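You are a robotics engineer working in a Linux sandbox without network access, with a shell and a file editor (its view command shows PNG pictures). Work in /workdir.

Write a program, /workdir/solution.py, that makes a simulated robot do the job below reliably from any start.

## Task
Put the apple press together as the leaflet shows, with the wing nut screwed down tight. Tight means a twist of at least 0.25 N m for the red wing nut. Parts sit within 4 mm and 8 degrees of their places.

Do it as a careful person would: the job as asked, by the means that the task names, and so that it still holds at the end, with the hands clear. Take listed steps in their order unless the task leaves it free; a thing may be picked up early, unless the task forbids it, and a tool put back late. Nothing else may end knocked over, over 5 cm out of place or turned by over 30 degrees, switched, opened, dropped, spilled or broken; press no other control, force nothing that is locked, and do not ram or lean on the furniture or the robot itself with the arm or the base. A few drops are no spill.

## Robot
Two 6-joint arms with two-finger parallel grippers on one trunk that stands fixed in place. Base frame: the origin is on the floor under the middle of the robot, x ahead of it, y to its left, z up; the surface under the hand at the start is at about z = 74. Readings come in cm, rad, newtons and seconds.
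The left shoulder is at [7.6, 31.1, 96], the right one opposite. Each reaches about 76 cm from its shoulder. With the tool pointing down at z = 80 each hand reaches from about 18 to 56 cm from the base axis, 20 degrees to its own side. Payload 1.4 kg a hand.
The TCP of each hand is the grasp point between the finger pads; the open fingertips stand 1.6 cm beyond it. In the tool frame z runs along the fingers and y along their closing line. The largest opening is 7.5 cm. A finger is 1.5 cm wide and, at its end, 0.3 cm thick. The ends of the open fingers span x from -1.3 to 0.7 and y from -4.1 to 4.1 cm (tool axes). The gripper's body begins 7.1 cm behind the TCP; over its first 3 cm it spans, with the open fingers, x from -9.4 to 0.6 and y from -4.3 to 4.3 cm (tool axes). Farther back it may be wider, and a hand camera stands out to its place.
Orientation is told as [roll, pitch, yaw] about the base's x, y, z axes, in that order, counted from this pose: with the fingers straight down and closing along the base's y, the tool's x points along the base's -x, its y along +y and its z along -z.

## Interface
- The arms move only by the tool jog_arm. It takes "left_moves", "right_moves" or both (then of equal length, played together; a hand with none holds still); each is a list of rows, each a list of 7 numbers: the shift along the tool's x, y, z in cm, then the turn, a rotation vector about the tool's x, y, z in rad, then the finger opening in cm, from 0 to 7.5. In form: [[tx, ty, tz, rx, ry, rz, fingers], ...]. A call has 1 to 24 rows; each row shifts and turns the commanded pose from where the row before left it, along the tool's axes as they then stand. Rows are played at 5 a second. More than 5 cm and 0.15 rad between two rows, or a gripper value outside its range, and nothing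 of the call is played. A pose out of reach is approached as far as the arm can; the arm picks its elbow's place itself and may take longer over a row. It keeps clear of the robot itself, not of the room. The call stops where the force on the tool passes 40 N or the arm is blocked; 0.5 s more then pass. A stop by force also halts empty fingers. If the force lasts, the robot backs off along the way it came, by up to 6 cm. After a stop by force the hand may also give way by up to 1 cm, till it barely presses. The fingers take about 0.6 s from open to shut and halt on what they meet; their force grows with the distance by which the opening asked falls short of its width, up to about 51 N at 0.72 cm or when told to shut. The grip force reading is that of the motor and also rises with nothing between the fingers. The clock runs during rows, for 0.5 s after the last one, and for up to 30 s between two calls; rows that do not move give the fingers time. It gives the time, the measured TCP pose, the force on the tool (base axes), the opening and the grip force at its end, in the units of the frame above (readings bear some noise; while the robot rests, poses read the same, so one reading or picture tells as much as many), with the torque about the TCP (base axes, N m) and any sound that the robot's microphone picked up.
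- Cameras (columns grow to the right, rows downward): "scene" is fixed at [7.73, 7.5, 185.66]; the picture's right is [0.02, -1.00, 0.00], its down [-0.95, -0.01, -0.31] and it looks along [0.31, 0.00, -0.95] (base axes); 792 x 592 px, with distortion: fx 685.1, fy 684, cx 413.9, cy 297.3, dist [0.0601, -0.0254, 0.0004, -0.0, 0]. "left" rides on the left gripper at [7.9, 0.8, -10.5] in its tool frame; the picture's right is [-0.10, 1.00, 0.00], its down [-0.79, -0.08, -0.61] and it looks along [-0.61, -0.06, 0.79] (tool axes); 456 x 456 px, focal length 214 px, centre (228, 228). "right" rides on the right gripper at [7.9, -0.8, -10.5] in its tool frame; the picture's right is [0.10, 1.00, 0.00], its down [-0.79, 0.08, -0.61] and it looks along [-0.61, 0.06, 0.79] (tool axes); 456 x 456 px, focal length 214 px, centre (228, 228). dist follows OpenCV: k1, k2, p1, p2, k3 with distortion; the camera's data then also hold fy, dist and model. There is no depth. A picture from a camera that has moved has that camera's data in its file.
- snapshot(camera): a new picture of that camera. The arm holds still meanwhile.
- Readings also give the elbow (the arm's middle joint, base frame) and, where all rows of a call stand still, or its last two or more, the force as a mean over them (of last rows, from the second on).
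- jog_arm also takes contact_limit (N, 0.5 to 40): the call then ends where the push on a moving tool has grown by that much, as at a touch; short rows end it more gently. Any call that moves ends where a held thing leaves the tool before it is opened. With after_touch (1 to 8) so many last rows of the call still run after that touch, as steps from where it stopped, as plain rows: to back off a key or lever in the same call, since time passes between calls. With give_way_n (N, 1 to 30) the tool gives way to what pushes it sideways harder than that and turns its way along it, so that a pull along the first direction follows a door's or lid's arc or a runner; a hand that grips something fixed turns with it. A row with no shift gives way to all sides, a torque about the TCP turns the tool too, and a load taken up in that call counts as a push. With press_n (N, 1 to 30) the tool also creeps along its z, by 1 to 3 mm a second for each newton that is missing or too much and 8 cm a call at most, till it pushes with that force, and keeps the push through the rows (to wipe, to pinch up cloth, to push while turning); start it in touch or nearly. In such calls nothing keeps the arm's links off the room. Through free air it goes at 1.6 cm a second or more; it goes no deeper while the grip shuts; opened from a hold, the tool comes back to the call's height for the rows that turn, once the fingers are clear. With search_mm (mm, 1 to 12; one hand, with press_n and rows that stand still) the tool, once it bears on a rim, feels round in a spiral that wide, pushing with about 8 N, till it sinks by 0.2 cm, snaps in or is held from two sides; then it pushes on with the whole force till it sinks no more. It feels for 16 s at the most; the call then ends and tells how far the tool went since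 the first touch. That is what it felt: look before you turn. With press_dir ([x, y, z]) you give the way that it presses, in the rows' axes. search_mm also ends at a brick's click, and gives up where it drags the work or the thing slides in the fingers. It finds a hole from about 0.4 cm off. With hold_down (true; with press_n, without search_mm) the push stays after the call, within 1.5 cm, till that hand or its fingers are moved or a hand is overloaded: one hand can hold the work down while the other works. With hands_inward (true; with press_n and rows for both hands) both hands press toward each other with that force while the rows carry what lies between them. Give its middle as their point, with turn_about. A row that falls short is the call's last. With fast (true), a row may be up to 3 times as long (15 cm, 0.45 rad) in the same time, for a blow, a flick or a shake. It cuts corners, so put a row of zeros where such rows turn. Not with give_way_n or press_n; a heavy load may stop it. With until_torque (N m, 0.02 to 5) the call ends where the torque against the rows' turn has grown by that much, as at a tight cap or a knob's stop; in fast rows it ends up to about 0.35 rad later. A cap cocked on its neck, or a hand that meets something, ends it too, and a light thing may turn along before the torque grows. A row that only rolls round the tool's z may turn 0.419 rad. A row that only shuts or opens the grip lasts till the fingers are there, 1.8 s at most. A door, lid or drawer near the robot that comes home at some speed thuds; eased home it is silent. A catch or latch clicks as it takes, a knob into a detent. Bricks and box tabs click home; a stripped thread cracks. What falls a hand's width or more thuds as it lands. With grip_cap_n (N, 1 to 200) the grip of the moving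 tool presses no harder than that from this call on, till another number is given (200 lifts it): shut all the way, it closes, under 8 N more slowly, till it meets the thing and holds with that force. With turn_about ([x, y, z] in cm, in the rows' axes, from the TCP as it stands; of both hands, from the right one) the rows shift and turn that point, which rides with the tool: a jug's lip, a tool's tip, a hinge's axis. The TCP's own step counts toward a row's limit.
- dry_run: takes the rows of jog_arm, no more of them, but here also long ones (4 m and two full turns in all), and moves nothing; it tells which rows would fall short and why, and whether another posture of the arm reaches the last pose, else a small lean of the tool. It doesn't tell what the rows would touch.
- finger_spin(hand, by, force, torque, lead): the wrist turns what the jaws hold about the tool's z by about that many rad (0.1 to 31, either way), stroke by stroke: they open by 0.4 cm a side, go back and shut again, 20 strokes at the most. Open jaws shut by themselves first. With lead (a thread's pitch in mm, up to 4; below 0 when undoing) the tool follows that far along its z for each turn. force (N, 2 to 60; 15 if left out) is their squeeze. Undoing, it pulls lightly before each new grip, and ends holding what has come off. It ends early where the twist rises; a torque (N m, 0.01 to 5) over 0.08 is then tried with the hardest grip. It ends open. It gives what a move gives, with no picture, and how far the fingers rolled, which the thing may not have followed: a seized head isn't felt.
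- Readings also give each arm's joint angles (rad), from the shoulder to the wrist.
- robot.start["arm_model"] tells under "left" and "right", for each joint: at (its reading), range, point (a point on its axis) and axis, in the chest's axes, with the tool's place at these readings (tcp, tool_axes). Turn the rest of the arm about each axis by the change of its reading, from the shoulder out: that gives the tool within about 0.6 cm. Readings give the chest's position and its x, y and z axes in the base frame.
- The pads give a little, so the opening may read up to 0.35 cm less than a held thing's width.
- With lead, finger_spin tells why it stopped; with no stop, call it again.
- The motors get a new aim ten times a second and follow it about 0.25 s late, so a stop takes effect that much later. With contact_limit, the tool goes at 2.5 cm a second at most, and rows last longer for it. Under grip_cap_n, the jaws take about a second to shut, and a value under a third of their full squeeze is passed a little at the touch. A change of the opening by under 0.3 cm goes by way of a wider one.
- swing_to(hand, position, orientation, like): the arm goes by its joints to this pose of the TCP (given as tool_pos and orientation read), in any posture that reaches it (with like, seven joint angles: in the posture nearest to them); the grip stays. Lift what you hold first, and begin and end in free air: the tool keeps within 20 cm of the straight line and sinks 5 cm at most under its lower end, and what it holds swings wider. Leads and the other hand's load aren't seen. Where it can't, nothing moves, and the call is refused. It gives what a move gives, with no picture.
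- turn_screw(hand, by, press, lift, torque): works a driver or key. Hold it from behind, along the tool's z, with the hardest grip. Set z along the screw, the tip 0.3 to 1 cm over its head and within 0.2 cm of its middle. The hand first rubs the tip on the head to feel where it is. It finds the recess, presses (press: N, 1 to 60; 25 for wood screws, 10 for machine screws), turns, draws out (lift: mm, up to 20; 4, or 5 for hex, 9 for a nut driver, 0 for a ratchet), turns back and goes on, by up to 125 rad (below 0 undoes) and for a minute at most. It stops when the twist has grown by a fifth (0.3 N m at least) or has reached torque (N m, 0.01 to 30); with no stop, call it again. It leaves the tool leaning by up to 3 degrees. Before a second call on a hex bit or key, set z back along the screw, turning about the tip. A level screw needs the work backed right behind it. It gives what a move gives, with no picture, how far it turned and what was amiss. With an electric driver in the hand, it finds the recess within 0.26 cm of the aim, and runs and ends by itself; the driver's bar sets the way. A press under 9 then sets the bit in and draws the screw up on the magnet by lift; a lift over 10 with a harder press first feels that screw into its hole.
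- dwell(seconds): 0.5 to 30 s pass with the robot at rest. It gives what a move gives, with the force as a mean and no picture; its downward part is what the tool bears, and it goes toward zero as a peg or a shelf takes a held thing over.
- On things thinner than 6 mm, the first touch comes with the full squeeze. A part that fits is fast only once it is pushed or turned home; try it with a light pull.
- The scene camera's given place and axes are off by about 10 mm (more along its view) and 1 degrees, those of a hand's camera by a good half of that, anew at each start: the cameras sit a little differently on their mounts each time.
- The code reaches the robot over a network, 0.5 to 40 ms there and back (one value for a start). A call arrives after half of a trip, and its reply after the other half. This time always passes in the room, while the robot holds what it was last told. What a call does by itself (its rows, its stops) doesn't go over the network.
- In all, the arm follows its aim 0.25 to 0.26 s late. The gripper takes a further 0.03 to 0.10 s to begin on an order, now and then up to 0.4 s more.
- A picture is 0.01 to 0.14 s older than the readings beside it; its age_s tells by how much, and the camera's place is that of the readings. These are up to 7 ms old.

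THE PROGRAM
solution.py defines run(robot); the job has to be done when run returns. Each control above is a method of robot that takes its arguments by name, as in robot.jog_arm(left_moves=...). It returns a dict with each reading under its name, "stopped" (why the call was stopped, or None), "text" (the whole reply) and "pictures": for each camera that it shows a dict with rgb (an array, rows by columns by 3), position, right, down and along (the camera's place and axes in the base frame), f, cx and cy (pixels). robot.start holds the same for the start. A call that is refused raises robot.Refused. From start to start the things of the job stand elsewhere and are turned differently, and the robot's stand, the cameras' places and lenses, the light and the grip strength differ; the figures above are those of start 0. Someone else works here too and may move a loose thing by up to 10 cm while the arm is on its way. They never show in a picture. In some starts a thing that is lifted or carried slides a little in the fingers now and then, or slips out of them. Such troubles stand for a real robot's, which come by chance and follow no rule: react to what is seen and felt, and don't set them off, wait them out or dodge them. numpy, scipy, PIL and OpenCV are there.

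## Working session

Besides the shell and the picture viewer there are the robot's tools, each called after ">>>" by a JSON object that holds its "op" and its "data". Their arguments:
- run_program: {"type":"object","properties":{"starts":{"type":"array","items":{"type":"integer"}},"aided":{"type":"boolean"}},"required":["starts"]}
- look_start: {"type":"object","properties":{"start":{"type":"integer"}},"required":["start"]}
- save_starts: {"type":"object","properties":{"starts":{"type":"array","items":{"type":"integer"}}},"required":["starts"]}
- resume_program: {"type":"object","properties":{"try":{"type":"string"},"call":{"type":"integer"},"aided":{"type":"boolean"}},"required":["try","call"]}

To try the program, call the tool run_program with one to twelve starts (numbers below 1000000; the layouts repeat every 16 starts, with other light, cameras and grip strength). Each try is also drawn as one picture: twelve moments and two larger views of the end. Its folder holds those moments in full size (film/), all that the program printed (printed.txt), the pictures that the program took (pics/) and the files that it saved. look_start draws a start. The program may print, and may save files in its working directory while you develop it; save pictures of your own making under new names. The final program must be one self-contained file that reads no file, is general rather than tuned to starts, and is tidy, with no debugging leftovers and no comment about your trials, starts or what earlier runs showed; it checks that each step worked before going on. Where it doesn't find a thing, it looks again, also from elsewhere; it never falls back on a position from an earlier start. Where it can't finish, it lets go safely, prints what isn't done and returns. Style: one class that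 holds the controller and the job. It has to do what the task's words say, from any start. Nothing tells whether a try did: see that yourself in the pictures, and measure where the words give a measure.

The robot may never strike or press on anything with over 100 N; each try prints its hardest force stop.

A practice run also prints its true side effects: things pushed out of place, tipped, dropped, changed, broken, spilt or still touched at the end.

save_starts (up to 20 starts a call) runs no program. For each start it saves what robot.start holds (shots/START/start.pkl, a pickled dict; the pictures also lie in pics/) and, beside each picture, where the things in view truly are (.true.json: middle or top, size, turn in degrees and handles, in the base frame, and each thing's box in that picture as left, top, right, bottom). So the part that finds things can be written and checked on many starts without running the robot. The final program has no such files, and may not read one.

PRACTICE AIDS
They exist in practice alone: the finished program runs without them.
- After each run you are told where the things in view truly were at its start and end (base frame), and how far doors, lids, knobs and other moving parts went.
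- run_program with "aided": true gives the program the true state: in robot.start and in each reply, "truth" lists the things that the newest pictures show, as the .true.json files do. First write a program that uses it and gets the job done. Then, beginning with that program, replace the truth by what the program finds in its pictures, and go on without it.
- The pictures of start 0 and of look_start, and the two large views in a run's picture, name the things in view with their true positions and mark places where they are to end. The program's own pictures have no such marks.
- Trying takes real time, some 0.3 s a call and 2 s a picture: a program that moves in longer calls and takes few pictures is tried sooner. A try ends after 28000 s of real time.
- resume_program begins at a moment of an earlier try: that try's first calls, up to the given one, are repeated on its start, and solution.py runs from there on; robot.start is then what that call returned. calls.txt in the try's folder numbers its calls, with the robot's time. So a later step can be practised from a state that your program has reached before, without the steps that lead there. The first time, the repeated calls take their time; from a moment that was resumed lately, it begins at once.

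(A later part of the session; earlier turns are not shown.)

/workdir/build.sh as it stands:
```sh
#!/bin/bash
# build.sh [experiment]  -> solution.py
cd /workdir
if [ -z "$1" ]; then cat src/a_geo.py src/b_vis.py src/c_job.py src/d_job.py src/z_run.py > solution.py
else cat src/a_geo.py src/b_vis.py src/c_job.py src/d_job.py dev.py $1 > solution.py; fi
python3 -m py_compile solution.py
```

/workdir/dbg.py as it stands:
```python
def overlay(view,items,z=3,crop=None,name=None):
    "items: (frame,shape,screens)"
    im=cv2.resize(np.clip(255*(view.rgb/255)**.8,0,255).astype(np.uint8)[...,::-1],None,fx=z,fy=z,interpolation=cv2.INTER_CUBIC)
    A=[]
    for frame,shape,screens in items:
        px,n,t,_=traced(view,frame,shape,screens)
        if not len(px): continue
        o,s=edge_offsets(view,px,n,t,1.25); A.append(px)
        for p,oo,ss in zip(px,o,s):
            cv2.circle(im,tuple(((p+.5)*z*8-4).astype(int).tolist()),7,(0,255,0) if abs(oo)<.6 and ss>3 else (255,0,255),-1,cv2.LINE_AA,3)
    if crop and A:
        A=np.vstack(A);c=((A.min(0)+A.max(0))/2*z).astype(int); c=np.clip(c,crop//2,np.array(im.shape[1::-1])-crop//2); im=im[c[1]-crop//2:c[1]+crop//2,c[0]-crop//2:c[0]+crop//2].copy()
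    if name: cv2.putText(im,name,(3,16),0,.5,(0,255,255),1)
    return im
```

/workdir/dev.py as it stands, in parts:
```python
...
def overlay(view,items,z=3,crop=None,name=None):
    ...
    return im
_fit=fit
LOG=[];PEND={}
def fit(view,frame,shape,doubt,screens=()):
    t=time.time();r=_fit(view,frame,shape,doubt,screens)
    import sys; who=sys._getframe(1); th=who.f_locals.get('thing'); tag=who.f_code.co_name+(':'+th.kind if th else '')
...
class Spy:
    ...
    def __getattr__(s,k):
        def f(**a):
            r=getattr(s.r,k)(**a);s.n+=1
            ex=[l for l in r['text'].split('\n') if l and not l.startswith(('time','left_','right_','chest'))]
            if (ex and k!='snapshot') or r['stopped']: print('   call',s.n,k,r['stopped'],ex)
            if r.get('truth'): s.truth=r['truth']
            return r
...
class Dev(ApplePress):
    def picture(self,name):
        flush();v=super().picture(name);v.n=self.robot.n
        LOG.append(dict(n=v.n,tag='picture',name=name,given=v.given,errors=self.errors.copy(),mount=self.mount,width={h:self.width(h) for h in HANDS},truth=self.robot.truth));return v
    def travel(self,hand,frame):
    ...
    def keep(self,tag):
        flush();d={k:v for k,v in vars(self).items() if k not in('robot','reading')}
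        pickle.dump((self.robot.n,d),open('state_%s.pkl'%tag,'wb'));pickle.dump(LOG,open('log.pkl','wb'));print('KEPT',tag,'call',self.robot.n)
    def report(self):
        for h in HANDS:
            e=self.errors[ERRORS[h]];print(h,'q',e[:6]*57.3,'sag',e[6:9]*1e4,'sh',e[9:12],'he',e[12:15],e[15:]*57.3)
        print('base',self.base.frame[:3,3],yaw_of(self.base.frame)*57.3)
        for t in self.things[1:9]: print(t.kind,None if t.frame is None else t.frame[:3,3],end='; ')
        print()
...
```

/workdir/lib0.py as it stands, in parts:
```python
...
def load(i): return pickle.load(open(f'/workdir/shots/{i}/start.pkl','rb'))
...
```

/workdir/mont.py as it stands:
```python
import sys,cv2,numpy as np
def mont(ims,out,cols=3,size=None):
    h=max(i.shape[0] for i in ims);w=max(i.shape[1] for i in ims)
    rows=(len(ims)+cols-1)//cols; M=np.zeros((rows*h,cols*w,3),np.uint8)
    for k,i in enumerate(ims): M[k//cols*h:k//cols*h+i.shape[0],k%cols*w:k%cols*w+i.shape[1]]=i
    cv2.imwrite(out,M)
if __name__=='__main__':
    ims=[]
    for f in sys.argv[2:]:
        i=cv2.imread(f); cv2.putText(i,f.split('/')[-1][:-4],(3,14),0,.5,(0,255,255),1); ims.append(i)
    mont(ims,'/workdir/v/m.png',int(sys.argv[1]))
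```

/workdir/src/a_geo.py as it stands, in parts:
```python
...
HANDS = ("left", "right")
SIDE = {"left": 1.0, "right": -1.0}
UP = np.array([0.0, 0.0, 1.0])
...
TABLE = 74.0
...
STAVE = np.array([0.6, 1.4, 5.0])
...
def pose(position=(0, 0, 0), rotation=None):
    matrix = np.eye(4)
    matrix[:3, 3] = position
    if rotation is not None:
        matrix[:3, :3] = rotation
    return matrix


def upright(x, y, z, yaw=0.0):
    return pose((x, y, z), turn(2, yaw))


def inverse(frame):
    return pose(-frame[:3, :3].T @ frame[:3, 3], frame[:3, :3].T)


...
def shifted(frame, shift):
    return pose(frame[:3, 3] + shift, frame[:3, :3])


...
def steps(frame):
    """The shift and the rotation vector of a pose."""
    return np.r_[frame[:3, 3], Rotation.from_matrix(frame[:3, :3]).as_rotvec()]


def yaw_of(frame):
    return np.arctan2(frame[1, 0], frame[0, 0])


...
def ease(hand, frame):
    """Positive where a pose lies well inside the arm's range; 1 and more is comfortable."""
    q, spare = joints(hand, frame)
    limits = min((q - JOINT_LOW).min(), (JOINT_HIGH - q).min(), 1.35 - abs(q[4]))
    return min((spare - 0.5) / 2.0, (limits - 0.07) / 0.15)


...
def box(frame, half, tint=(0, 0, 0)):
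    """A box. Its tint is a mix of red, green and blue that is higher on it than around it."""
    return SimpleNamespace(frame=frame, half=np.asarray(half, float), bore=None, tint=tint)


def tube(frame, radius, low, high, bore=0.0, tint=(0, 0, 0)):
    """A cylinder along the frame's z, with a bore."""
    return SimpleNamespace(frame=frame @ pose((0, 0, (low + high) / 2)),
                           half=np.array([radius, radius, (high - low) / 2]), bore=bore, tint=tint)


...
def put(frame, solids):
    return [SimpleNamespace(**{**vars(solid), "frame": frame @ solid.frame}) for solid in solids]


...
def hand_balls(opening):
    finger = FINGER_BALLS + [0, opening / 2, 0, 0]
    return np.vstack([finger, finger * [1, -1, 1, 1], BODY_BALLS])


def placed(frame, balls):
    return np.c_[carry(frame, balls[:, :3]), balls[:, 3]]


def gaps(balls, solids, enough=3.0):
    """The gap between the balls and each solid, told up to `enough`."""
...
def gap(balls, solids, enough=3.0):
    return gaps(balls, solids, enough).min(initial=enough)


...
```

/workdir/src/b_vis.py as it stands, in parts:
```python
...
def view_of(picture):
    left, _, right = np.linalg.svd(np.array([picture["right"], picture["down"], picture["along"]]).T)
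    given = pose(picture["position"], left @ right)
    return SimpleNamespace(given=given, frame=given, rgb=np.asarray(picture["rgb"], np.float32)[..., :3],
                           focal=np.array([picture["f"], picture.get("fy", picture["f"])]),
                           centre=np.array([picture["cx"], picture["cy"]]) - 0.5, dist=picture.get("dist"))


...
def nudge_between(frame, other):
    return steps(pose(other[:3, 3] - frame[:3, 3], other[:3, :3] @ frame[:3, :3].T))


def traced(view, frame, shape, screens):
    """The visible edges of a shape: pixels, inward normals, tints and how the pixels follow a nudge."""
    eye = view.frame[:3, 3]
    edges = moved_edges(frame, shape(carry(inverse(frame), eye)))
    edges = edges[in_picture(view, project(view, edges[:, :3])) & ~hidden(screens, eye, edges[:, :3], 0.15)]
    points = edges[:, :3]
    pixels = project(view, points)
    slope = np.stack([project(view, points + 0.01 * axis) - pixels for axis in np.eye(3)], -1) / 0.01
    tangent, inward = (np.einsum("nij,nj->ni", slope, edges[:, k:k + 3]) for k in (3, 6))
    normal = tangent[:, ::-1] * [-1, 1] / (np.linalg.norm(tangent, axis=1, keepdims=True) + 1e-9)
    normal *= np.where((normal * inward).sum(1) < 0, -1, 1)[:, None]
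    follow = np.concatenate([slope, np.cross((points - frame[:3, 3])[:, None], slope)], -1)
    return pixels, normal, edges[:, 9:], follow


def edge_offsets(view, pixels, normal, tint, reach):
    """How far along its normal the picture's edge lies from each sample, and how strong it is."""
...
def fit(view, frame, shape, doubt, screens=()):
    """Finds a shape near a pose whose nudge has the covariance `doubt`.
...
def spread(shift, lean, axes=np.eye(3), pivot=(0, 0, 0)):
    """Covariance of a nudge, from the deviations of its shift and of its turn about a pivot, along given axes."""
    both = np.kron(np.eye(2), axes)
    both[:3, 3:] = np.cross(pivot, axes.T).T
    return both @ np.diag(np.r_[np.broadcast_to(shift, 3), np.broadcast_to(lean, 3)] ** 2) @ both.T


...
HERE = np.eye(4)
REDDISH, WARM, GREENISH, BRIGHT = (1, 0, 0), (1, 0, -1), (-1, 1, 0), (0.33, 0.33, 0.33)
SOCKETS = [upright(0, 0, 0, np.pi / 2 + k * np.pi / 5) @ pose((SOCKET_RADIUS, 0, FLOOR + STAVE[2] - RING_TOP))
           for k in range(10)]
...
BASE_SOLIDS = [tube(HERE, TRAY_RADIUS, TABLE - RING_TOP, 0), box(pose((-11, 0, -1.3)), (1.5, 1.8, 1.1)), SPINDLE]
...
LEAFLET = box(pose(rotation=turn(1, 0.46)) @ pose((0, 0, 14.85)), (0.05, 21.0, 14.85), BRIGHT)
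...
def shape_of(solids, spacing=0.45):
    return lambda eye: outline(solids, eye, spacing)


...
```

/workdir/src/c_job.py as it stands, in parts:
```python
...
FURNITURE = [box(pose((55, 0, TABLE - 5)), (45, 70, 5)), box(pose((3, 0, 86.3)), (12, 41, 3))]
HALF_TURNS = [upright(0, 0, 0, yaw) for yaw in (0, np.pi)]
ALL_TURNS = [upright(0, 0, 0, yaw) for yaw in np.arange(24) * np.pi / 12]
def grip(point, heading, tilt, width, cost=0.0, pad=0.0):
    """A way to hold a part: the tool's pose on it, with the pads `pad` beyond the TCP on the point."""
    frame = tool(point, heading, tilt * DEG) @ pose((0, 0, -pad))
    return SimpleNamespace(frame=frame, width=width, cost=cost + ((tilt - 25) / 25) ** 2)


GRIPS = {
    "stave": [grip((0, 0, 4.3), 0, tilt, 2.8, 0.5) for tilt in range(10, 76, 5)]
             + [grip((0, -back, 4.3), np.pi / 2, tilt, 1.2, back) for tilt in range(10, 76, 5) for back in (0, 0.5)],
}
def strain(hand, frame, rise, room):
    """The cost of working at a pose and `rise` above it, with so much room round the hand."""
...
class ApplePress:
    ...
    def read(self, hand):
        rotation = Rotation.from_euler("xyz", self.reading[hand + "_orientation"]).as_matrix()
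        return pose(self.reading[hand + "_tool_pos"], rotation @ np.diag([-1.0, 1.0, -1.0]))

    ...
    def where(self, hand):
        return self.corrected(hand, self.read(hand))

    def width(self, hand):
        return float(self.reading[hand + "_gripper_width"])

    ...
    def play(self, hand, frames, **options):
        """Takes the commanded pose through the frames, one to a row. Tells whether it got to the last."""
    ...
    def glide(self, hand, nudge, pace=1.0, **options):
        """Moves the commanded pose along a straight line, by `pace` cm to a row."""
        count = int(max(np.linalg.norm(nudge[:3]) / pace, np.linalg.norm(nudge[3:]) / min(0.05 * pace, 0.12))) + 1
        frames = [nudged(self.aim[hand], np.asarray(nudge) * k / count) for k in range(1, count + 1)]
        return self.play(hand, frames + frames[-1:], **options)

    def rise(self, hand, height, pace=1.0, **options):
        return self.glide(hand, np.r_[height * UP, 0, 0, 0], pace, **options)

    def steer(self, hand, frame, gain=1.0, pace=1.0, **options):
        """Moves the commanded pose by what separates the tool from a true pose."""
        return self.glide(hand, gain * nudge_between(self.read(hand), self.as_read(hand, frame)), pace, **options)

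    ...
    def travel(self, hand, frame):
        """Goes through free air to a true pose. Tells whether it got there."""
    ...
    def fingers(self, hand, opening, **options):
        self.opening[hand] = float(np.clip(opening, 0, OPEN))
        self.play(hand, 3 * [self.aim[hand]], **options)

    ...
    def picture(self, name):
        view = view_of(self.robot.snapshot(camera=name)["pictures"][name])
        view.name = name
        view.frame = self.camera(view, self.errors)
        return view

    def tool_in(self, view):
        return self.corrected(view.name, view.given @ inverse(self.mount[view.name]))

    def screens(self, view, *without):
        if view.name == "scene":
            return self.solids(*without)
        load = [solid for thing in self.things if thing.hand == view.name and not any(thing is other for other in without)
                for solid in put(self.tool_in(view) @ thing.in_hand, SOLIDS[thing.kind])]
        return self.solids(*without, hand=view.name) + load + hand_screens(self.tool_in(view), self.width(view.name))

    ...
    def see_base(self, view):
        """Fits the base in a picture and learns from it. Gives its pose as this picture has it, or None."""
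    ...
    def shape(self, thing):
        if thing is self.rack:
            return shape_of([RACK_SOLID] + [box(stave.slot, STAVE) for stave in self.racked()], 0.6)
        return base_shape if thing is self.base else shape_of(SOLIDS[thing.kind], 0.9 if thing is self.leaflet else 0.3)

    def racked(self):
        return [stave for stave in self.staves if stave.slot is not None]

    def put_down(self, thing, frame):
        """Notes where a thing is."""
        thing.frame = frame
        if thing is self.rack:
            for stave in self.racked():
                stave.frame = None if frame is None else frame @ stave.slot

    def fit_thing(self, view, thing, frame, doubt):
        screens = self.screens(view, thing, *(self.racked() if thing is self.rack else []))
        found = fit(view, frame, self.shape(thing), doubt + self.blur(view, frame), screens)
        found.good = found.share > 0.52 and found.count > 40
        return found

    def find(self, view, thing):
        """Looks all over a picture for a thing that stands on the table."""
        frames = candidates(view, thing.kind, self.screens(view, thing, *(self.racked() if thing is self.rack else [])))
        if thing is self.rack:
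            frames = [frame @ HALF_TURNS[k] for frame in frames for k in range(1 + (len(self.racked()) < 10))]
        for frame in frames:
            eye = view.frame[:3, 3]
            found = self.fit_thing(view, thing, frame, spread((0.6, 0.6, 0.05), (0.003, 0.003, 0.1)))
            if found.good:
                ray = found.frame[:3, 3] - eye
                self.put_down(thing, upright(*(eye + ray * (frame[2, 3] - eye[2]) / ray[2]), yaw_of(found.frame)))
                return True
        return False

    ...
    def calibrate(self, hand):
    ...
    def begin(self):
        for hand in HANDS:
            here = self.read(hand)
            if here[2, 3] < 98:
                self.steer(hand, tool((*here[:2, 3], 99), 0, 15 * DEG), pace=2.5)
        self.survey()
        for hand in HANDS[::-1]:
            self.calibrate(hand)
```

```bash
cd /workdir; python3 - <<'EOF'
s=open('dev.py').read()
s=s.replace("_fit=fit\n","""_fit=fit
_out=open('dbg.txt','a');_print=print
def print(*a,**k): _print(*a,**k,file=_out,flush=True)
""")
s=s.replace("'right_','chest'))]","'right_','chest','left joints','right joints'))]")
open('dev.py','w').write(s)
s=open('src/c_job.py').read()
s=s.replace("""        for hand in HANDS[::-1]:
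            self.calibrate(hand)
""","""        for hand in HANDS[::-1]:
            self.calibrate(hand)
        view = self.picture("scene")
        self.see_base(view)
        for thing in self.things[1:9]:
            found = self.fit_thing(view, thing, thing.frame, spread((1.0, 1.0, 0.05), (0.003, 0.003, 0.03)))
            if found.good:
                self.put_down(thing, on_table(view, found.frame, TABLE))
""")
s=s.replace("""            eye = view.frame[:3, 3]
            found = self.fit_thing""","""            found = self.fit_thing""")
s=s.replace("""                ray = found.frame[:3, 3] - eye
                self.put_down(thing, upright(*(eye + ray * (frame[2, 3] - eye[2]) / ray[2]), yaw_of(found.frame)))
""","""                self.put_down(thing, on_table(view, found.frame, frame[2, 3]))
""")
open('src/c_job.py','w').write(s)
s=open('src/b_vis.py').read()
s+='''

def on_table(view, frame, height):
    """The level pose at a height that shows where the frame does."""
    eye = view.frame[:3, 3]
    ray = frame[:3, 3] - eye
    return upright(*(eye + ray * (height - eye[2]) / ray[2]), yaw_of(frame))
'''
open('src/b_vis.py','w').write(s)
EOF
cat > src/d_job.py <<'EOF'

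    # ------------------------------------------------------------ picking up

    def best_pick(self, hand, thing, hold, obstacles=None):
        """The cost of taking a thing with a grip, and the turn of the thing's frame that suits it."""
        obstacles = self.obstacles(hand, thing) if obstacles is None else obstacles
        best = np.inf, HERE
        for turned in HALF_TURNS if thing.kind in ("stave", "nut") else ALL_TURNS:
            frame = thing.frame @ turned @ hold.frame
            cost = strain(hand, frame, 3.5, lambda: gap(placed(frame, hand_balls(hold.width + 1.4)), obstacles, 1.0))
            best = (float(cost), turned) if cost < best[0] else best
        return best

    def pick(self, hand, thing, hold):
        """Takes a thing with a grip. Tells whether the hand has it."""
        turned = self.best_pick(hand, thing, hold)[1]
        self.fingers(hand, hold.width + 1.6)
        if not self.travel(hand, shifted(thing.frame @ turned @ hold.frame, 3.6 * UP)):
            return False
        for _ in range(3):
            view, before = self.picture(hand), thing.frame
            target = self.rack if thing.slot is not None else thing
            found = self.fit_thing(view, target, target.frame, spread((0.5, 0.5, 0.1), (0.004, 0.004, 0.02)))
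            if not found.good:
                return False
            self.put_down(target, found.frame)
            goal = thing.frame @ turned @ hold.frame
            self.steer(hand, shifted(goal, 2.9 * UP))
            if np.linalg.norm(thing.frame[:3, 3] - before[:3, 3]) < 1.0:
                break
        if not self.steer(hand, goal, 1.0, 0.6, contact_limit=15):
            self.rise(hand, 3.0)
            return False
        self.steer(hand, goal, 0.7)
        thing.in_hand = inverse(self.where(hand)) @ thing.frame @ turned
        print("  at grip", nudge_between(goal, self.where(hand)) * [10, 10, 10, 57.3, 57.3, 57.3])
        self.fingers(hand, 0)
        print("  shut", self.width(hand), nudge_between(goal, self.where(hand)) * [10, 10, 10, 57.3, 57.3, 57.3])
        if not -0.45 < self.width(hand) - hold.width < 0.3:
            self.fingers(hand, hold.width + 1.6)
            self.rise(hand, 3.0)
            return False
        thing.in_hand = inverse(hold.frame)
        thing.hand, thing.slot = hand, None
        self.rise(hand, 3.0, 0.5)
        return True

    # ------------------------------------------------------------ staves

    def plan_staves(self):
        """For each set of filled sockets, as bits, the step that fills the others at the least cost."""
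        fixed = FURNITURE + put(self.base.frame, BASE_SOLIDS) + put(self.leaflet.frame, [LEAFLET])
        seated = [box(self.base.frame @ socket, STAVE) for socket in SOCKETS]
        filled = (np.arange(1024)[:, None] >> np.arange(10)) & 1
        costs, ways = np.full((10, 1024), np.inf), np.empty((10, 1024), object)
        for hand, hold in product(HANDS, GRIPS["stave"]):
            picks = sorted(self.best_pick(hand, stave, hold)[0] for stave in self.racked())[:3]
            if not np.isfinite(picks[0]):
                continue
            price = hold.cost + (hand == "right") + np.minimum(picks, 6).mean()
            balls = hand_balls(hold.width + 0.8)
            for k, turned, early in product(range(10), HALF_TURNS, (0.0, 0.7)):
                frame = shifted(seated[k].frame @ turned @ hold.frame, early * UP)
                if ease(hand, frame) > 0:
                    rooms = np.where(filled & (np.arange(10) != k), gaps(placed(frame, balls), seated, 1.0), 1.0).min(1)
                    rooms = np.minimum(rooms, gap(placed(frame, balls), fixed, 1.0))
                    cost = price + 1.5 * early + strain(hand, frame, 2.8 - early, rooms) + np.zeros(1024)
                    ways[k, cost < costs[k]] = SimpleNamespace(socket=k, hand=hand, hold=hold, turned=turned, early=early)
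                    costs[k] = np.minimum(costs[k], cost)
        total, plan = np.zeros(1024), {}
        for state in range(1022, -1, -1):
            total[state], k = min((min(costs[k, state], 1e3) + total[state | 1 << k], k) for k in range(10) if not state >> k & 1)
            plan[state] = ways[k, state]
        print("plan cost", total[0])
        return plan

    def see_load(self, view, thing):
        """Fits a held thing in its hand's picture. Tells whether it is there."""
        hand = self.tool_in(view)
        frame = hand @ thing.in_hand
        doubt = spread((0.2, 0.15, 0.2), (0.012, 0.03, 0.012), hand[:3, :3], hand[:3, 3] - frame[:3, 3])
        found = fit(view, frame, self.shape(thing), doubt, self.screens(view, thing))
        if found.share > 0.45:
            thing.in_hand = inverse(hand) @ found.frame
        return found.share > 0.45
EOF
cat > x2.py <<'EOF'
MM=np.array([10,10,10,57.3,57.3,57.3])
def run(robot):
    j=Dev(Spy(robot))
    try:
        j.begin();j.report();j.keep('cal');t=time.time();plan=j.plan_staves();print('plan time',time.time()-t);state=0
        for n in range(3):
            w=plan[state];h=w.hand;print('STEP',w.socket,h,w.hold.width,np.arccos(-w.hold.frame[2,2])*57.3,w.early)
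            st=min(j.racked(),key=lambda s:j.best_pick(h,s,w.hold)[0]-0.2*SIDE[h]*s.frame[1,3])
            if not j.pick(h,st,w.hold): break
            goal=j.base.frame@SOCKETS[w.socket]@w.turned
            j.travel(h,shifted(goal,2.8*UP)@inverse(st.in_hand));j.keep('hover%d'%n)
            foot=pose((0,0,-5))
            def err(): return steps(inverse(goal@foot)@j.where(h)@st.in_hand@foot)*MM
            for k in range(2):
                v=j.picture(h);b=j.see_base(v);j.see_load(v,st);goal=b@SOCKETS[w.socket]@w.turned;print('seen',err())
                for i in range(3):
                    j.steer(h,shifted(goal,2.2*UP)@inverse(st.in_hand),.8);print('steered',err())
            for i in range(6):
                j.rise(h,-.4,.2);print('down',err(),j.reading[h+'_force'])
            v=j.picture(h);b=j.see_base(v);j.see_load(v,st);goal=b@SOCKETS[w.socket]@w.turned;print('seen',err())
            if err()[2]>10: 
                j.rise(h,1.5);j.glide(h,np.zeros(6))
                j.steer(h,shifted(goal,2.0*UP)@inverse(st.in_hand))
                j.play(h,3*[j.aim[h]],press_n=4,search_mm=4,press_dir=[float(a) for a in -j.aim[h][2,:3]]);j.aim[h]=j.read(h);j.aim_known[h]=False;print('searched',err())
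                v=j.picture(h);b=j.see_base(v);j.see_load(v,st);goal=b@SOCKETS[w.socket]@w.turned;print('seen',err())
                if err()[2]>10: break
            j.fingers(h,w.hold.width+.8);st.hand=None;st.frame=goal;st.done=True;j.rise(h,3.2);j.picture(h);state|=1<<w.socket
    finally: j.keep('end')
EOF
./build.sh x2.py
```

```text
(no output)
```

>>> {"op": "run_program", "data": {"starts": [0], "aided": true}}

```text
start 0: the program ran to its end; ended at 208 s after 121 calls; force stops 0; side effects: none; picture: runs/008_start0/film.png
truly, at the start (base frame, cm): beech stave middle [44.8, 30.9, 80.0], turned -101.0 degrees; beech stave middle [44.0, 26.7, 80.0], turned -101.0 degrees; beech stave middle [43.3, 22.6, 80.0], turned -101.0 degrees; beech stave middle [42.5, 18.5, 80.0], turned -101.0 degrees; beech stave middle [41.7, 14.3, 80.0], turned -101.0 degrees; beech stave middle [38.9, 32.0, 80.0], turned -101.0 degrees; beech stave middle [38.1, 27.8, 80.0], turned -101.0 degrees; beech stave middle [37.4, 23.7, 80.0], turned -101.0 degrees; beech stave middle [36.6, 19.6, 80.0], turned -101.0 degrees; beech stave middle [35.8, 15.4, 80.0], turned -101.0 degrees; steel hoop middle [57.1, 15.8, 74.9], turned 90.0 degrees; round pressing plate middle [42.3, -25.1, 76.1], turned -16.0 degrees; spacer block middle [36.5, -35.9, 75.7], turned -136.0 degrees; spacer block middle [56.1, -20.1, 75.7], turned -73.0 degrees; brass thrust collar middle [31.6, -11.3, 74.6], turned -32.0 degrees; red wing nut middle [45.5, -43.9, 75.5], turned -56.0 degrees
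truly, at the end (base frame, cm): beech stave middle [49.5, 2.3, 83.0], turned -89.0 degrees; beech stave middle [44.0, 26.7, 80.0], turned -101.0 degrees; beech stave middle [43.3, 22.6, 80.0], turned -101.0 degrees; beech stave middle [46.1, 1.1, 83.0], turned -53.0 degrees; beech stave middle [44.0, -1.7, 83.0], turned 163.0 degrees; beech stave middle [36.6, 19.6, 80.0], turned -101.0 degrees; steel hoop middle [57.1, 15.8, 74.9], turned 90.0 degrees; round pressing plate middle [42.3, -25.1, 76.1], turned -16.0 degrees; spacer block middle [36.5, -35.9, 75.7], turned -136.0 degrees; spacer block middle [56.1, -20.1, 75.7], turned -73.0 degrees; brass thrust collar middle [31.6, -11.3, 74.6], turned -32.0 degrees; red wing nut middle [45.5, -43.9, 75.5], turned -56.0 degrees; green press base middle [48.2, -3.5, 82.9], turned -90.0 degrees; stave stand middle [40.3, 23.1, 75.4], turned -101.0 degrees; press leaflet middle [76.3, -5.3, 87.3], turned -92.0 degrees
```

```bash
cd /workdir; sed -n '/KEPT cal/,$p' runs/008_start0/dbg.txt | cut -c1-200; ls runs/008_start0/ov
```

```text
KEPT cal call 38
plan cost 8.915756792328153
plan time 1.5992109775543213
STEP 1 left 1.2 30.002209841782513 0.0
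  travel 40 left [39.22 31.19 87.9 ] True 1.9s t=100 off [-0.09  0.08  0.07 -0.05  0.1   0.22]
   fit 41 left fit_thing:rack share 0.63/451 [-0.07  0.19 -0.45  0.68  0.13 -0.3 ] sd [0.1 0.1 0.1 0.1 0.1 0.1]
  at grip [-1.08 -0.7  -1.   -0.05  0.02 -0.2 ]
  shut 1.12 [ 0.02 -0.23 -0.97  0.16 -0.2  -0.17]
  travel 48 left [45.81  0.33 89.9 ] True 7.3s t=114 off [-0.01 -0.06  0.11 -0.38  0.29 -0.32]
KEPT hover0 call 48
   fit 49 left see_base share 0.83/447 [-0.    0.04  0.    0.24  0.31 -0.21] sd [0.1 0.  0.1 0.  0.1 0.1]
   fit 49 left see_load:stave share 0.91/69 [0.08 0.02 0.12 0.21 0.19 0.09] sd [0.8 0.4 0.7 0.3 0.5 0.3]
seen [ 1.08 -0.86 30.18 -0.36 -0.16  0.03]
steered [-1.26 -0.93 22.95 -0.37  0.19  0.16]
steered [-1.09  0.54 21.89  0.26  0.3   0.01]
steered [-0.4   1.49 20.51  0.38  0.05  0.1 ]
   fit 53 left see_base share 0.80/441 [ 0.03  0.02  0.09  0.06  0.18 -0.15] sd [0.1 0.  0.1 0.1 0.1 0.1]
   fit 53 left see_load:stave share 0.87/68 [ 0.02  0.01 -0.03 -0.11  0.12 -0.  ] sd [0.8 0.4 0.6 0.3 0.5 0.3]
seen [-0.55  1.42 19.69  0.23  0.14  0.09]
steered [ 0.76  0.63 22.2   0.23 -0.11  0.07]
steered [-0.77  0.33 21.48  0.01 -0.06  0.03]
steered [ 1.11  0.5  22.49  0.01 -0.31  0.12]
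down [ 0.44  0.49 19.39  0.01 -0.21  0.06] [2.1, -2.0, 1.5]
down [ 0.35  0.07 16.08  0.01 -0.11  0.  ] [0.5, -1.2, 1.1]
down [-0.33  0.02 12.07  0.    0.13  0.09] [-3.5, 1.5, 0.2]
down [-0.18  0.53  8.38  0.06 -0.02  0.12] [0.8, -0.6, 0.5]
down [-0.35  0.59  4.58  0.06  0.03  0.15] [1.6, -0.5, 0.4]
down [-0.27  0.9   1.38  0.06  0.03  0.15] [-0.8, 0.0, 0.7]
   fit 63 left see_base share 0.78/415 [ 0.03  0.09 -0.03  0.18  0.2  -0.07] sd [0.1 0.  0.1 0.1 0.1 0.1]
   fit 63 left see_load:stave share 0.93/46 [ 0.01  0.01 -0.03  0.11  0.13 -0.08] sd [1.5 0.8 0.6 0.4 0.7 0.5]
seen [0.14 0.67 2.1  0.   0.08 0.02]
STEP 0 left 1.2 25.001841534818773 0.0
  travel 68 left [45.09 30.01 87.53] True 4.0s t=137 off [0.13 0.17 0.03 0.19 0.08 0.51]
   fit 69 left fit_thing:rack share 0.58/296 [-0.07  0.19  0.12  0.1   0.01  0.29] sd [0.2 0.1 0.1 0.1 0.1 0.1]
  at grip [ 0.1  -0.62 -0.11  0.18 -0.07 -0.26]
  shut 1.12 [ 0.91 -0.23  0.09  0.18 -0.07 -0.14]
  travel 75 left [49.32  1.33 89.9 ] True 7.3s t=150 off [-0.06  0.18  0.    0.1   0.56 -0.52]
KEPT hover1 call 75
   fit 76 left see_base share 0.86/399 [-0.04 -0.03 -0.08  0.23  0.01 -0.05] sd [0.1 0.1 0.1 0.1 0.1 0.1]
   fit 76 left see_load:stave share 0.80/44 [ 0.13 -0.05  0.01 -0.46 -0.3  -0.29] sd [1.1 0.2 0.9 0.2 0.6 0.5]
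seen [-1.53  0.34 28.58 -0.24 -0.52 -0.75]
steered [-0.26  1.19 23.1  -0.07 -0.44  0.04]
steered [ 0.78  0.65 22.52  0.1  -0.08  0.21]
steered [ 0.78  0.65 22.52  0.1  -0.08  0.21]
   fit 80 left see_base share 0.85/393 [-0.07 -0.04 -0.04  0.19 -0.03 -0.09] sd [0.1 0.1 0.1 0.  0.1 0.1]
   fit 80 left see_load:stave share 0.85/40 [-0.01 -0.   -0.03 -0.16  0.9   0.2 ] sd [1.9 0.2 0.8 0.2 0.9 0.4]
seen [ 0.74  0.1  21.85 -0.82 -0.24  0.46]
steered [-0.26 -1.34 18.5  -0.31 -0.06  0.02]
steered [ 1.42  1.97 22.88  0.37 -0.05  0.09]
steered [-1.47 -0.59 20.53 -0.04  0.25  0.17]
down [-2.72 -1.89 17.82 -0.21  0.41  0.24] [2.0, -1.3, -0.4]
down [-1.02 -0.35 14.45  0.08  0.15  0.24] [0.7, 0.5, -0.8]
down [-1.06 -0.57 10.95  0.08  0.05  0.19] [0.8, -0.7, -0.1]
down [-0.45 -0.78  7.95  0.08  0.05  0.19] [1.1, -0.5, 0.7]
down [-1.07 -0.33  3.87  0.2   0.05  0.19] [-2.9, 2.5, -0.2]
down [-1.17 -0.44  1.07  0.2   0.05  0.19] [-1.9, 1.2, 2.8]
   fit 90 left see_base share 0.84/328 [-0.    0.02 -0.08  0.12  0.05  0.01] sd [0.1 0.1 0.1 0.1 0.1 0.1]
   fit 90 left see_load:stave share 0.90/19 [-0.03  0.01 -0.01  0.11  0.5   0.01] sd [2.1 0.3 0.8 0.5 0.8 0.7]
seen [-0.85 -1.54  1.51 -0.23  0.18  0.12]
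STEP 2 left 1.2 25.001841534818773 0.0
  travel 95 left [38.25 27.32 87.64] True 3.4s t=174 off [0.07 0.2  0.05 0.2  0.24 0.2 ]
   fit 96 left fit_thing:rack share 0.64/424 [ 0.12 -0.05 -0.06 -0.18 -0.06  0.01] sd [0.1 0.1 0.1 0.1 0.1 0.1]
  at grip [-0.34 -0.24 -0.68 -0.1   0.02 -0.05]
  shut 1.12 [ 0.06 -0.66 -0.68 -0.1   0.02 -0.17]
  travel 103 left [43.74 -2.53 89.9 ] True 13.6s t=190 off [-0.03  0.04  0.04 -0.41 -0.03 -0.16]
KEPT hover2 call 103
   fit 104 left see_base share 0.84/338 [ 0.   -0.05  0.04 -0.22  0.01 -0.06] sd [0.  0.1 0.1 0.1 0.  0.1]
   fit 104 left see_load:stave share 0.71/41 [-0.07  0.01  0.08  0.85 -0.03 -0.11] sd [0.9 1.6 0.7 0.6 0.4 0.5]
seen [ 1.11 -0.58 28.93 -0.62 -0.13 -0.19]
steered [ 1.95 -1.93 22.01 -0.72 -0.39 -0.03]
steered [-0.11 -1.18 21.5   0.01 -0.26  0.12]
steered [ 0.78 -0.25 19.73  0.   -0.    0.02]
   fit 108 left see_base share 0.84/326 [-0.06 -0.09  0.12 -0.28  0.   -0.07] sd [0.  0.1 0.1 0.1 0.  0.1]
   fit 108 left see_load:stave share 0.92/36 [ 0.07 -0.05 -0.02 -0.06  0.04 -0.03] sd [1.  1.8 0.8 0.7 0.4 0.7]
seen [-0.46 -0.65 18.87 -0.02 -0.04  0.02]
steered [-2.11  0.55 22.81  0.14  0.32 -0.03]
steered [ 0.22  0.13 22.07 -0.02 -0.04 -0.03]
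steered [ 0.09  0.2  22.37 -0.02 -0.04 -0.03]
down [ 1.26  0.25 19.34 -0.02 -0.25 -0.08] [0.8, 0.1, 0.0]
down [-0.05 -0.23 15.16 -0.02 -0.04 -0.09] [-1.5, 0.0, -0.6]
down [-0.48  0.5  10.48  0.03  0.11 -0.07] [3.9, -2.6, 0.6]
down [-0.13  0.48  6.68  0.03  0.11 -0.07] [4.9, -3.1, -0.5]
down [-0.07  0.69  2.5   0.14  0.22 -0.02] [3.3, -2.7, 0.2]
down [-0.18  1.07  0.3   0.14  0.22 -0.14] [4.5, -3.2, 2.8]
   fit 118 left see_base share 0.83/235 [-0.14 -0.15  0.   -0.14  0.07 -0.17] sd [0.  0.1 0.1 0.1 0.1 0.1]
   fit 118 left see_load:stave share 0.95/30 [ 0.01  0.03 -0.03  0.39  0.18 -0.01] sd [1.  1.8 0.8 0.7 0.4 0.7]
seen [-0.58 -0.2   1.13 -0.11 -0.   -0.04]
KEPT end call 121
006_scene.jpg
009_right.jpg
011_right.jpg
014_right.jpg
016_right.jpg
018_right.jpg
020_right.jpg
025_left.jpg
027_left.jpg
029_left.jpg
031_left.jpg
033_left.jpg
035_left.jpg
038_scene.jpg
041_left.jpg
049_left.jpg
053_left.jpg
063_left.jpg
069_left.jpg
076_left.jpg
080_left.jpg
090_left.jpg
096_left.jpg
104_left.jpg
108_left.jpg
118_left.jpg
```

```bash
cd /workdir; cat > crop.py <<'EOF'
import sys,cv2,glob,numpy as np
from mont import mont
# crop.py run cols zoom x0,y0,x1,y1 items(n | on)   pictures are turned upright
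run,cols,z,c=sys.argv[1],int(sys.argv[2]),float(sys.argv[3]),[int(a) for a in sys.argv[4].split(',')]
ims=[]
for it in sys.argv[5:]:
    ov=it[0]=='o';n=int(it.lstrip('o'));f=glob.glob(f'runs/{run}*/{"ov" if ov else "pics"}/{n:03d}_*.{"jpg" if ov else "png"}')
    if not f: print('none',it);continue
    im=cv2.imread(f[0]);k=2 if ov else 1
    if not ov: im=(255*(im/255)**.8).astype(np.uint8)
    if 'scene' not in f[0]: im=im[::-1,::-1]
    im=cv2.resize(im[c[1]*k:c[3]*k,c[0]*k:c[2]*k],None,fx=z/k,fy=z/k,interpolation=cv2.INTER_CUBIC);cv2.putText(im,it,(3,14),0,.5,(0,255,255),1);ims.append(im)
mont(ims,'v/m.png',cols)
EOF
python3 crop.py 008_start0 3 2 90,190,370,456 41 49 o49 76 104 o104
```

```text
none 49
none 76
none 104
```

View /workdir/v/m.png

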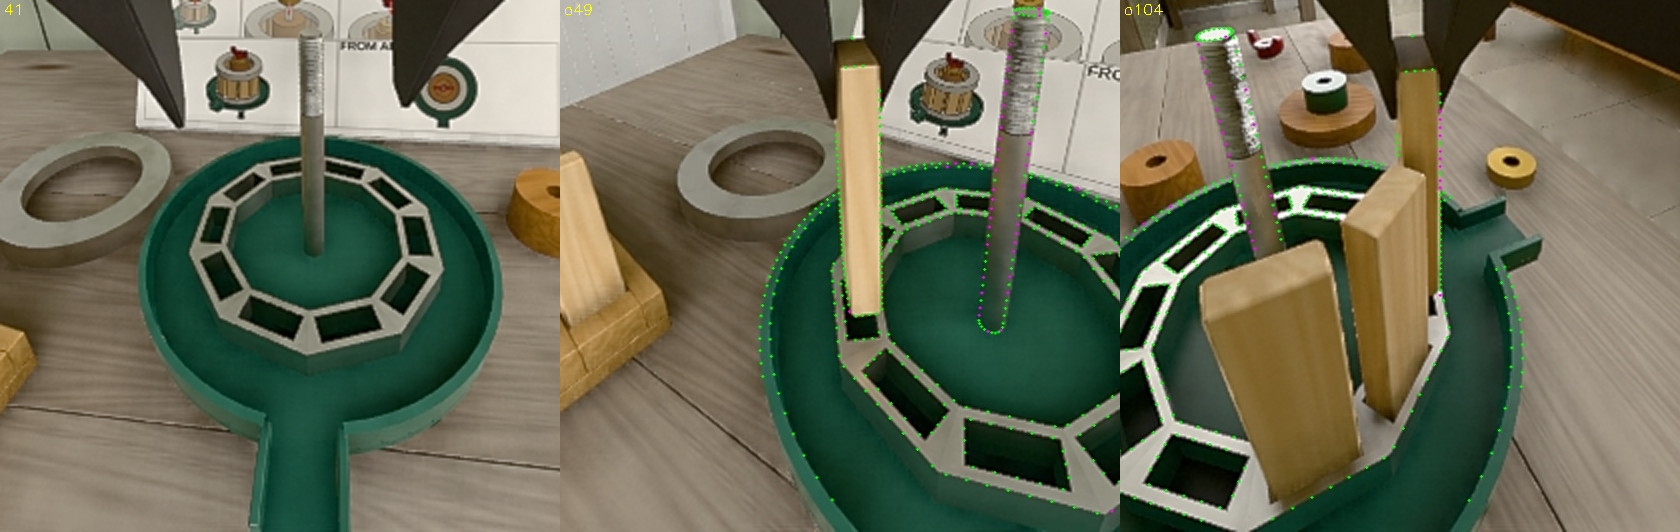

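```bash
cd /workdir; cat > ld.py <<'EOF'
for f in('src/a_geo.py','src/b_vis.py','dbg.py'): exec(open('/workdir/'+f).read())
import pickle,glob,json
from mont import mont
np.set_printoptions(suppress=True,precision=2,linewidth=200)
def views(run):
    d=glob.glob(f'/workdir/runs/{run}*')[0];L=pickle.load(open(d+'/log.pkl','rb'));P=[l for l in L if l['tag']=='picture']
    F=[f for f in sorted(glob.glob(d+'/pics/*.png')) if '/000_' not in f][-len(P):];V={}
    for l,f in zip(P,F):
        j=json.load(open(f[:-3]+'json'));j['rgb']=cv2.imread(f)[...,::-1];v=view_of(j);v.name=l['name'];v.n=l['n'];v.log=l
        v.fits=[a for a in L if a['n']==l['n'] and a['tag']!='picture'];V[v.n]=v
        for a in v.fits: a['screens']=[SimpleNamespace(**s) for s in a['screens']]
        if v.fits: v.frame=v.fits[0]['cam']
    return V
EOF
sed -i "s#f=glob.glob(f'runs/{run}\*/{\"ov\" if ov else \"pics\"}/{n:03d}_\*.{\"jpg\" if ov else \"png\"}')#f=glob.glob(f'runs/{run}*/{\"ov\" if ov else \"raw\"}/{n:03d}_*')#" crop.py
python3 - <<'EOF'
s=open('/workdir/dev.py').read()
s=s.replace("v.n=self.robot.n\n","v.n=self.robot.n;os.makedirs('raw',exist_ok=True);cv2.imwrite('raw/%03d_%s.png'%(v.n,name),v.rgb[...,::-1].astype(np.uint8))\n")
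open('/workdir/dev.py','w').write(s)
EOF
cat > t6.py <<'EOF'
from ld import *
V=[v for v in views('008_start0').values() if v.name!='scene' and v.fits and v.fits[0]['tag']=='see_base']
B=upright(49.5,-3.5,79.6)
for v in V:
    T=B@inverse(v.fits[0]['frame']);v.frame=T@v.frame;v.sc=put(T,v.fits[0]['screens'][-4:])
def measure(name,make,p0,frame,doubt,extra=[]):
    p=np.array(p0,float)
    for it in range(4):
        A=[];b=[];use=[]
        for v in V:
            sc=v.sc+extra;r=fit(v,frame,shape_of(make(p),.2),doubt,sc)
            if r.share<.4 or r.count<60: continue
            use.append((v,r,sc))
        def sc_(p):
            t=0
            for v,r,sc in use:
                px,n,ti,_=traced(v,r.frame,shape_of(make(p),.2),sc);o,s=edge_offsets(v,px,n,ti,1.5);t+=(s**2/(s**2+9)*np.exp(-(o/.6)**2)).mean()
            return t/len(use)
        for k in range(len(p)):
            c=[p+np.eye(len(p))[k]*d for d in np.array([-4,-2,-1,0,1,2,4])*(.08,.05,.025,.012)[it]];p=max(c,key=sc_)
        print(name,p,len(use),round(sc_(p),2))
    use.sort(key=lambda a:np.linalg.norm(a[0].frame[:3,3]-frame[:3,3]))
    return [cv2.resize(overlay(v,[(r.frame,shape_of(make(p),.3),sc)],z=5,crop=400)[::-1,::-1],(400,400)) for v,r,sc in use[:4]]
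ims=[]
measure('spindle low',lambda p:[tube(HERE,p[0],-1,7.5)],[.55],B,spread(.03,.001))
ims+=measure('spindle top',lambda p:[tube(HERE,p[0],p[2],p[1])],[.58,12.15,8.2],B,spread(.03,.001))
bs=put(B,BASE_SOLIDS)
ims+=measure('plate',lambda p:[tube(HERE,p[0],0,p[1],p[4],WARM),tube(HERE,p[2],p[1],p[3],p[4])],[4.5,1.8,2.0,4.3,.65],upright(42.3,-25.1,74),spread((.3,.3,.1),.004),bs)
measure('spacer',lambda p:[tube(HERE,p[0],0,p[1],p[2],WARM)],[2.6,3.5,.65],upright(56.1,-20.1,74),spread((.3,.3,.1),.004),bs)
measure('collar',lambda p:[tube(HERE,p[0],0,p[1],p[2],(0,1,-1))],[1.8,1.2,.65],upright(31.6,-11.3,74),spread((.3,.3,.1),.004),bs)
ims+=measure('hoop',lambda p:[tube(HERE,p[0],0,p[1],p[2])],[7.2,1.9,4.8],upright(57.1,15.8,74),spread((.3,.3,.1),.004),bs)
mont(ims,'v/m.png',4)
EOF
python3 t6.py
```

```text
spindle low [0.55] 17 0.49
spindle low [0.55] 17 0.49
spindle low [0.58] 17 0.5
spindle low [0.6] 17 0.59
spindle top [ 0.58 12.15  8.04] 14 0.63
spindle top [ 0.58 12.15  8.04] 17 0.6
spindle top [ 0.58 12.15  8.04] 17 0.6
spindle top [ 0.57 12.16  8.04] 17 0.61
plate [4.5  1.8  2.   4.3  0.65] 10 0.81
plate [4.5 1.8 2.  4.3 0.6] 10 0.81
plate [4.5  1.8  1.98 4.3  0.62] 10 0.81
plate [4.5  1.8  1.98 4.3  0.62] 10 0.82
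spacer [2.6  3.5  0.65] 15 0.83
spacer [2.6  3.5  0.65] 15 0.83
spacer [2.6  3.5  0.68] 15 0.84
spacer [2.59 3.5  0.66] 15 0.84
collar [1.8  1.2  0.65] 6 0.8
collar [1.8 1.2 0.6] 6 0.8
collar [1.8  1.2  0.62] 6 0.81
collar [1.8  1.2  0.62] 6 0.81
hoop [7.2 1.9 4.8] 17 0.68
hoop [7.2 1.9 4.8] 17 0.68
hoop [7.2 1.9 4.8] 17 0.68
hoop [7.19 1.9  4.81] 17 0.68
```

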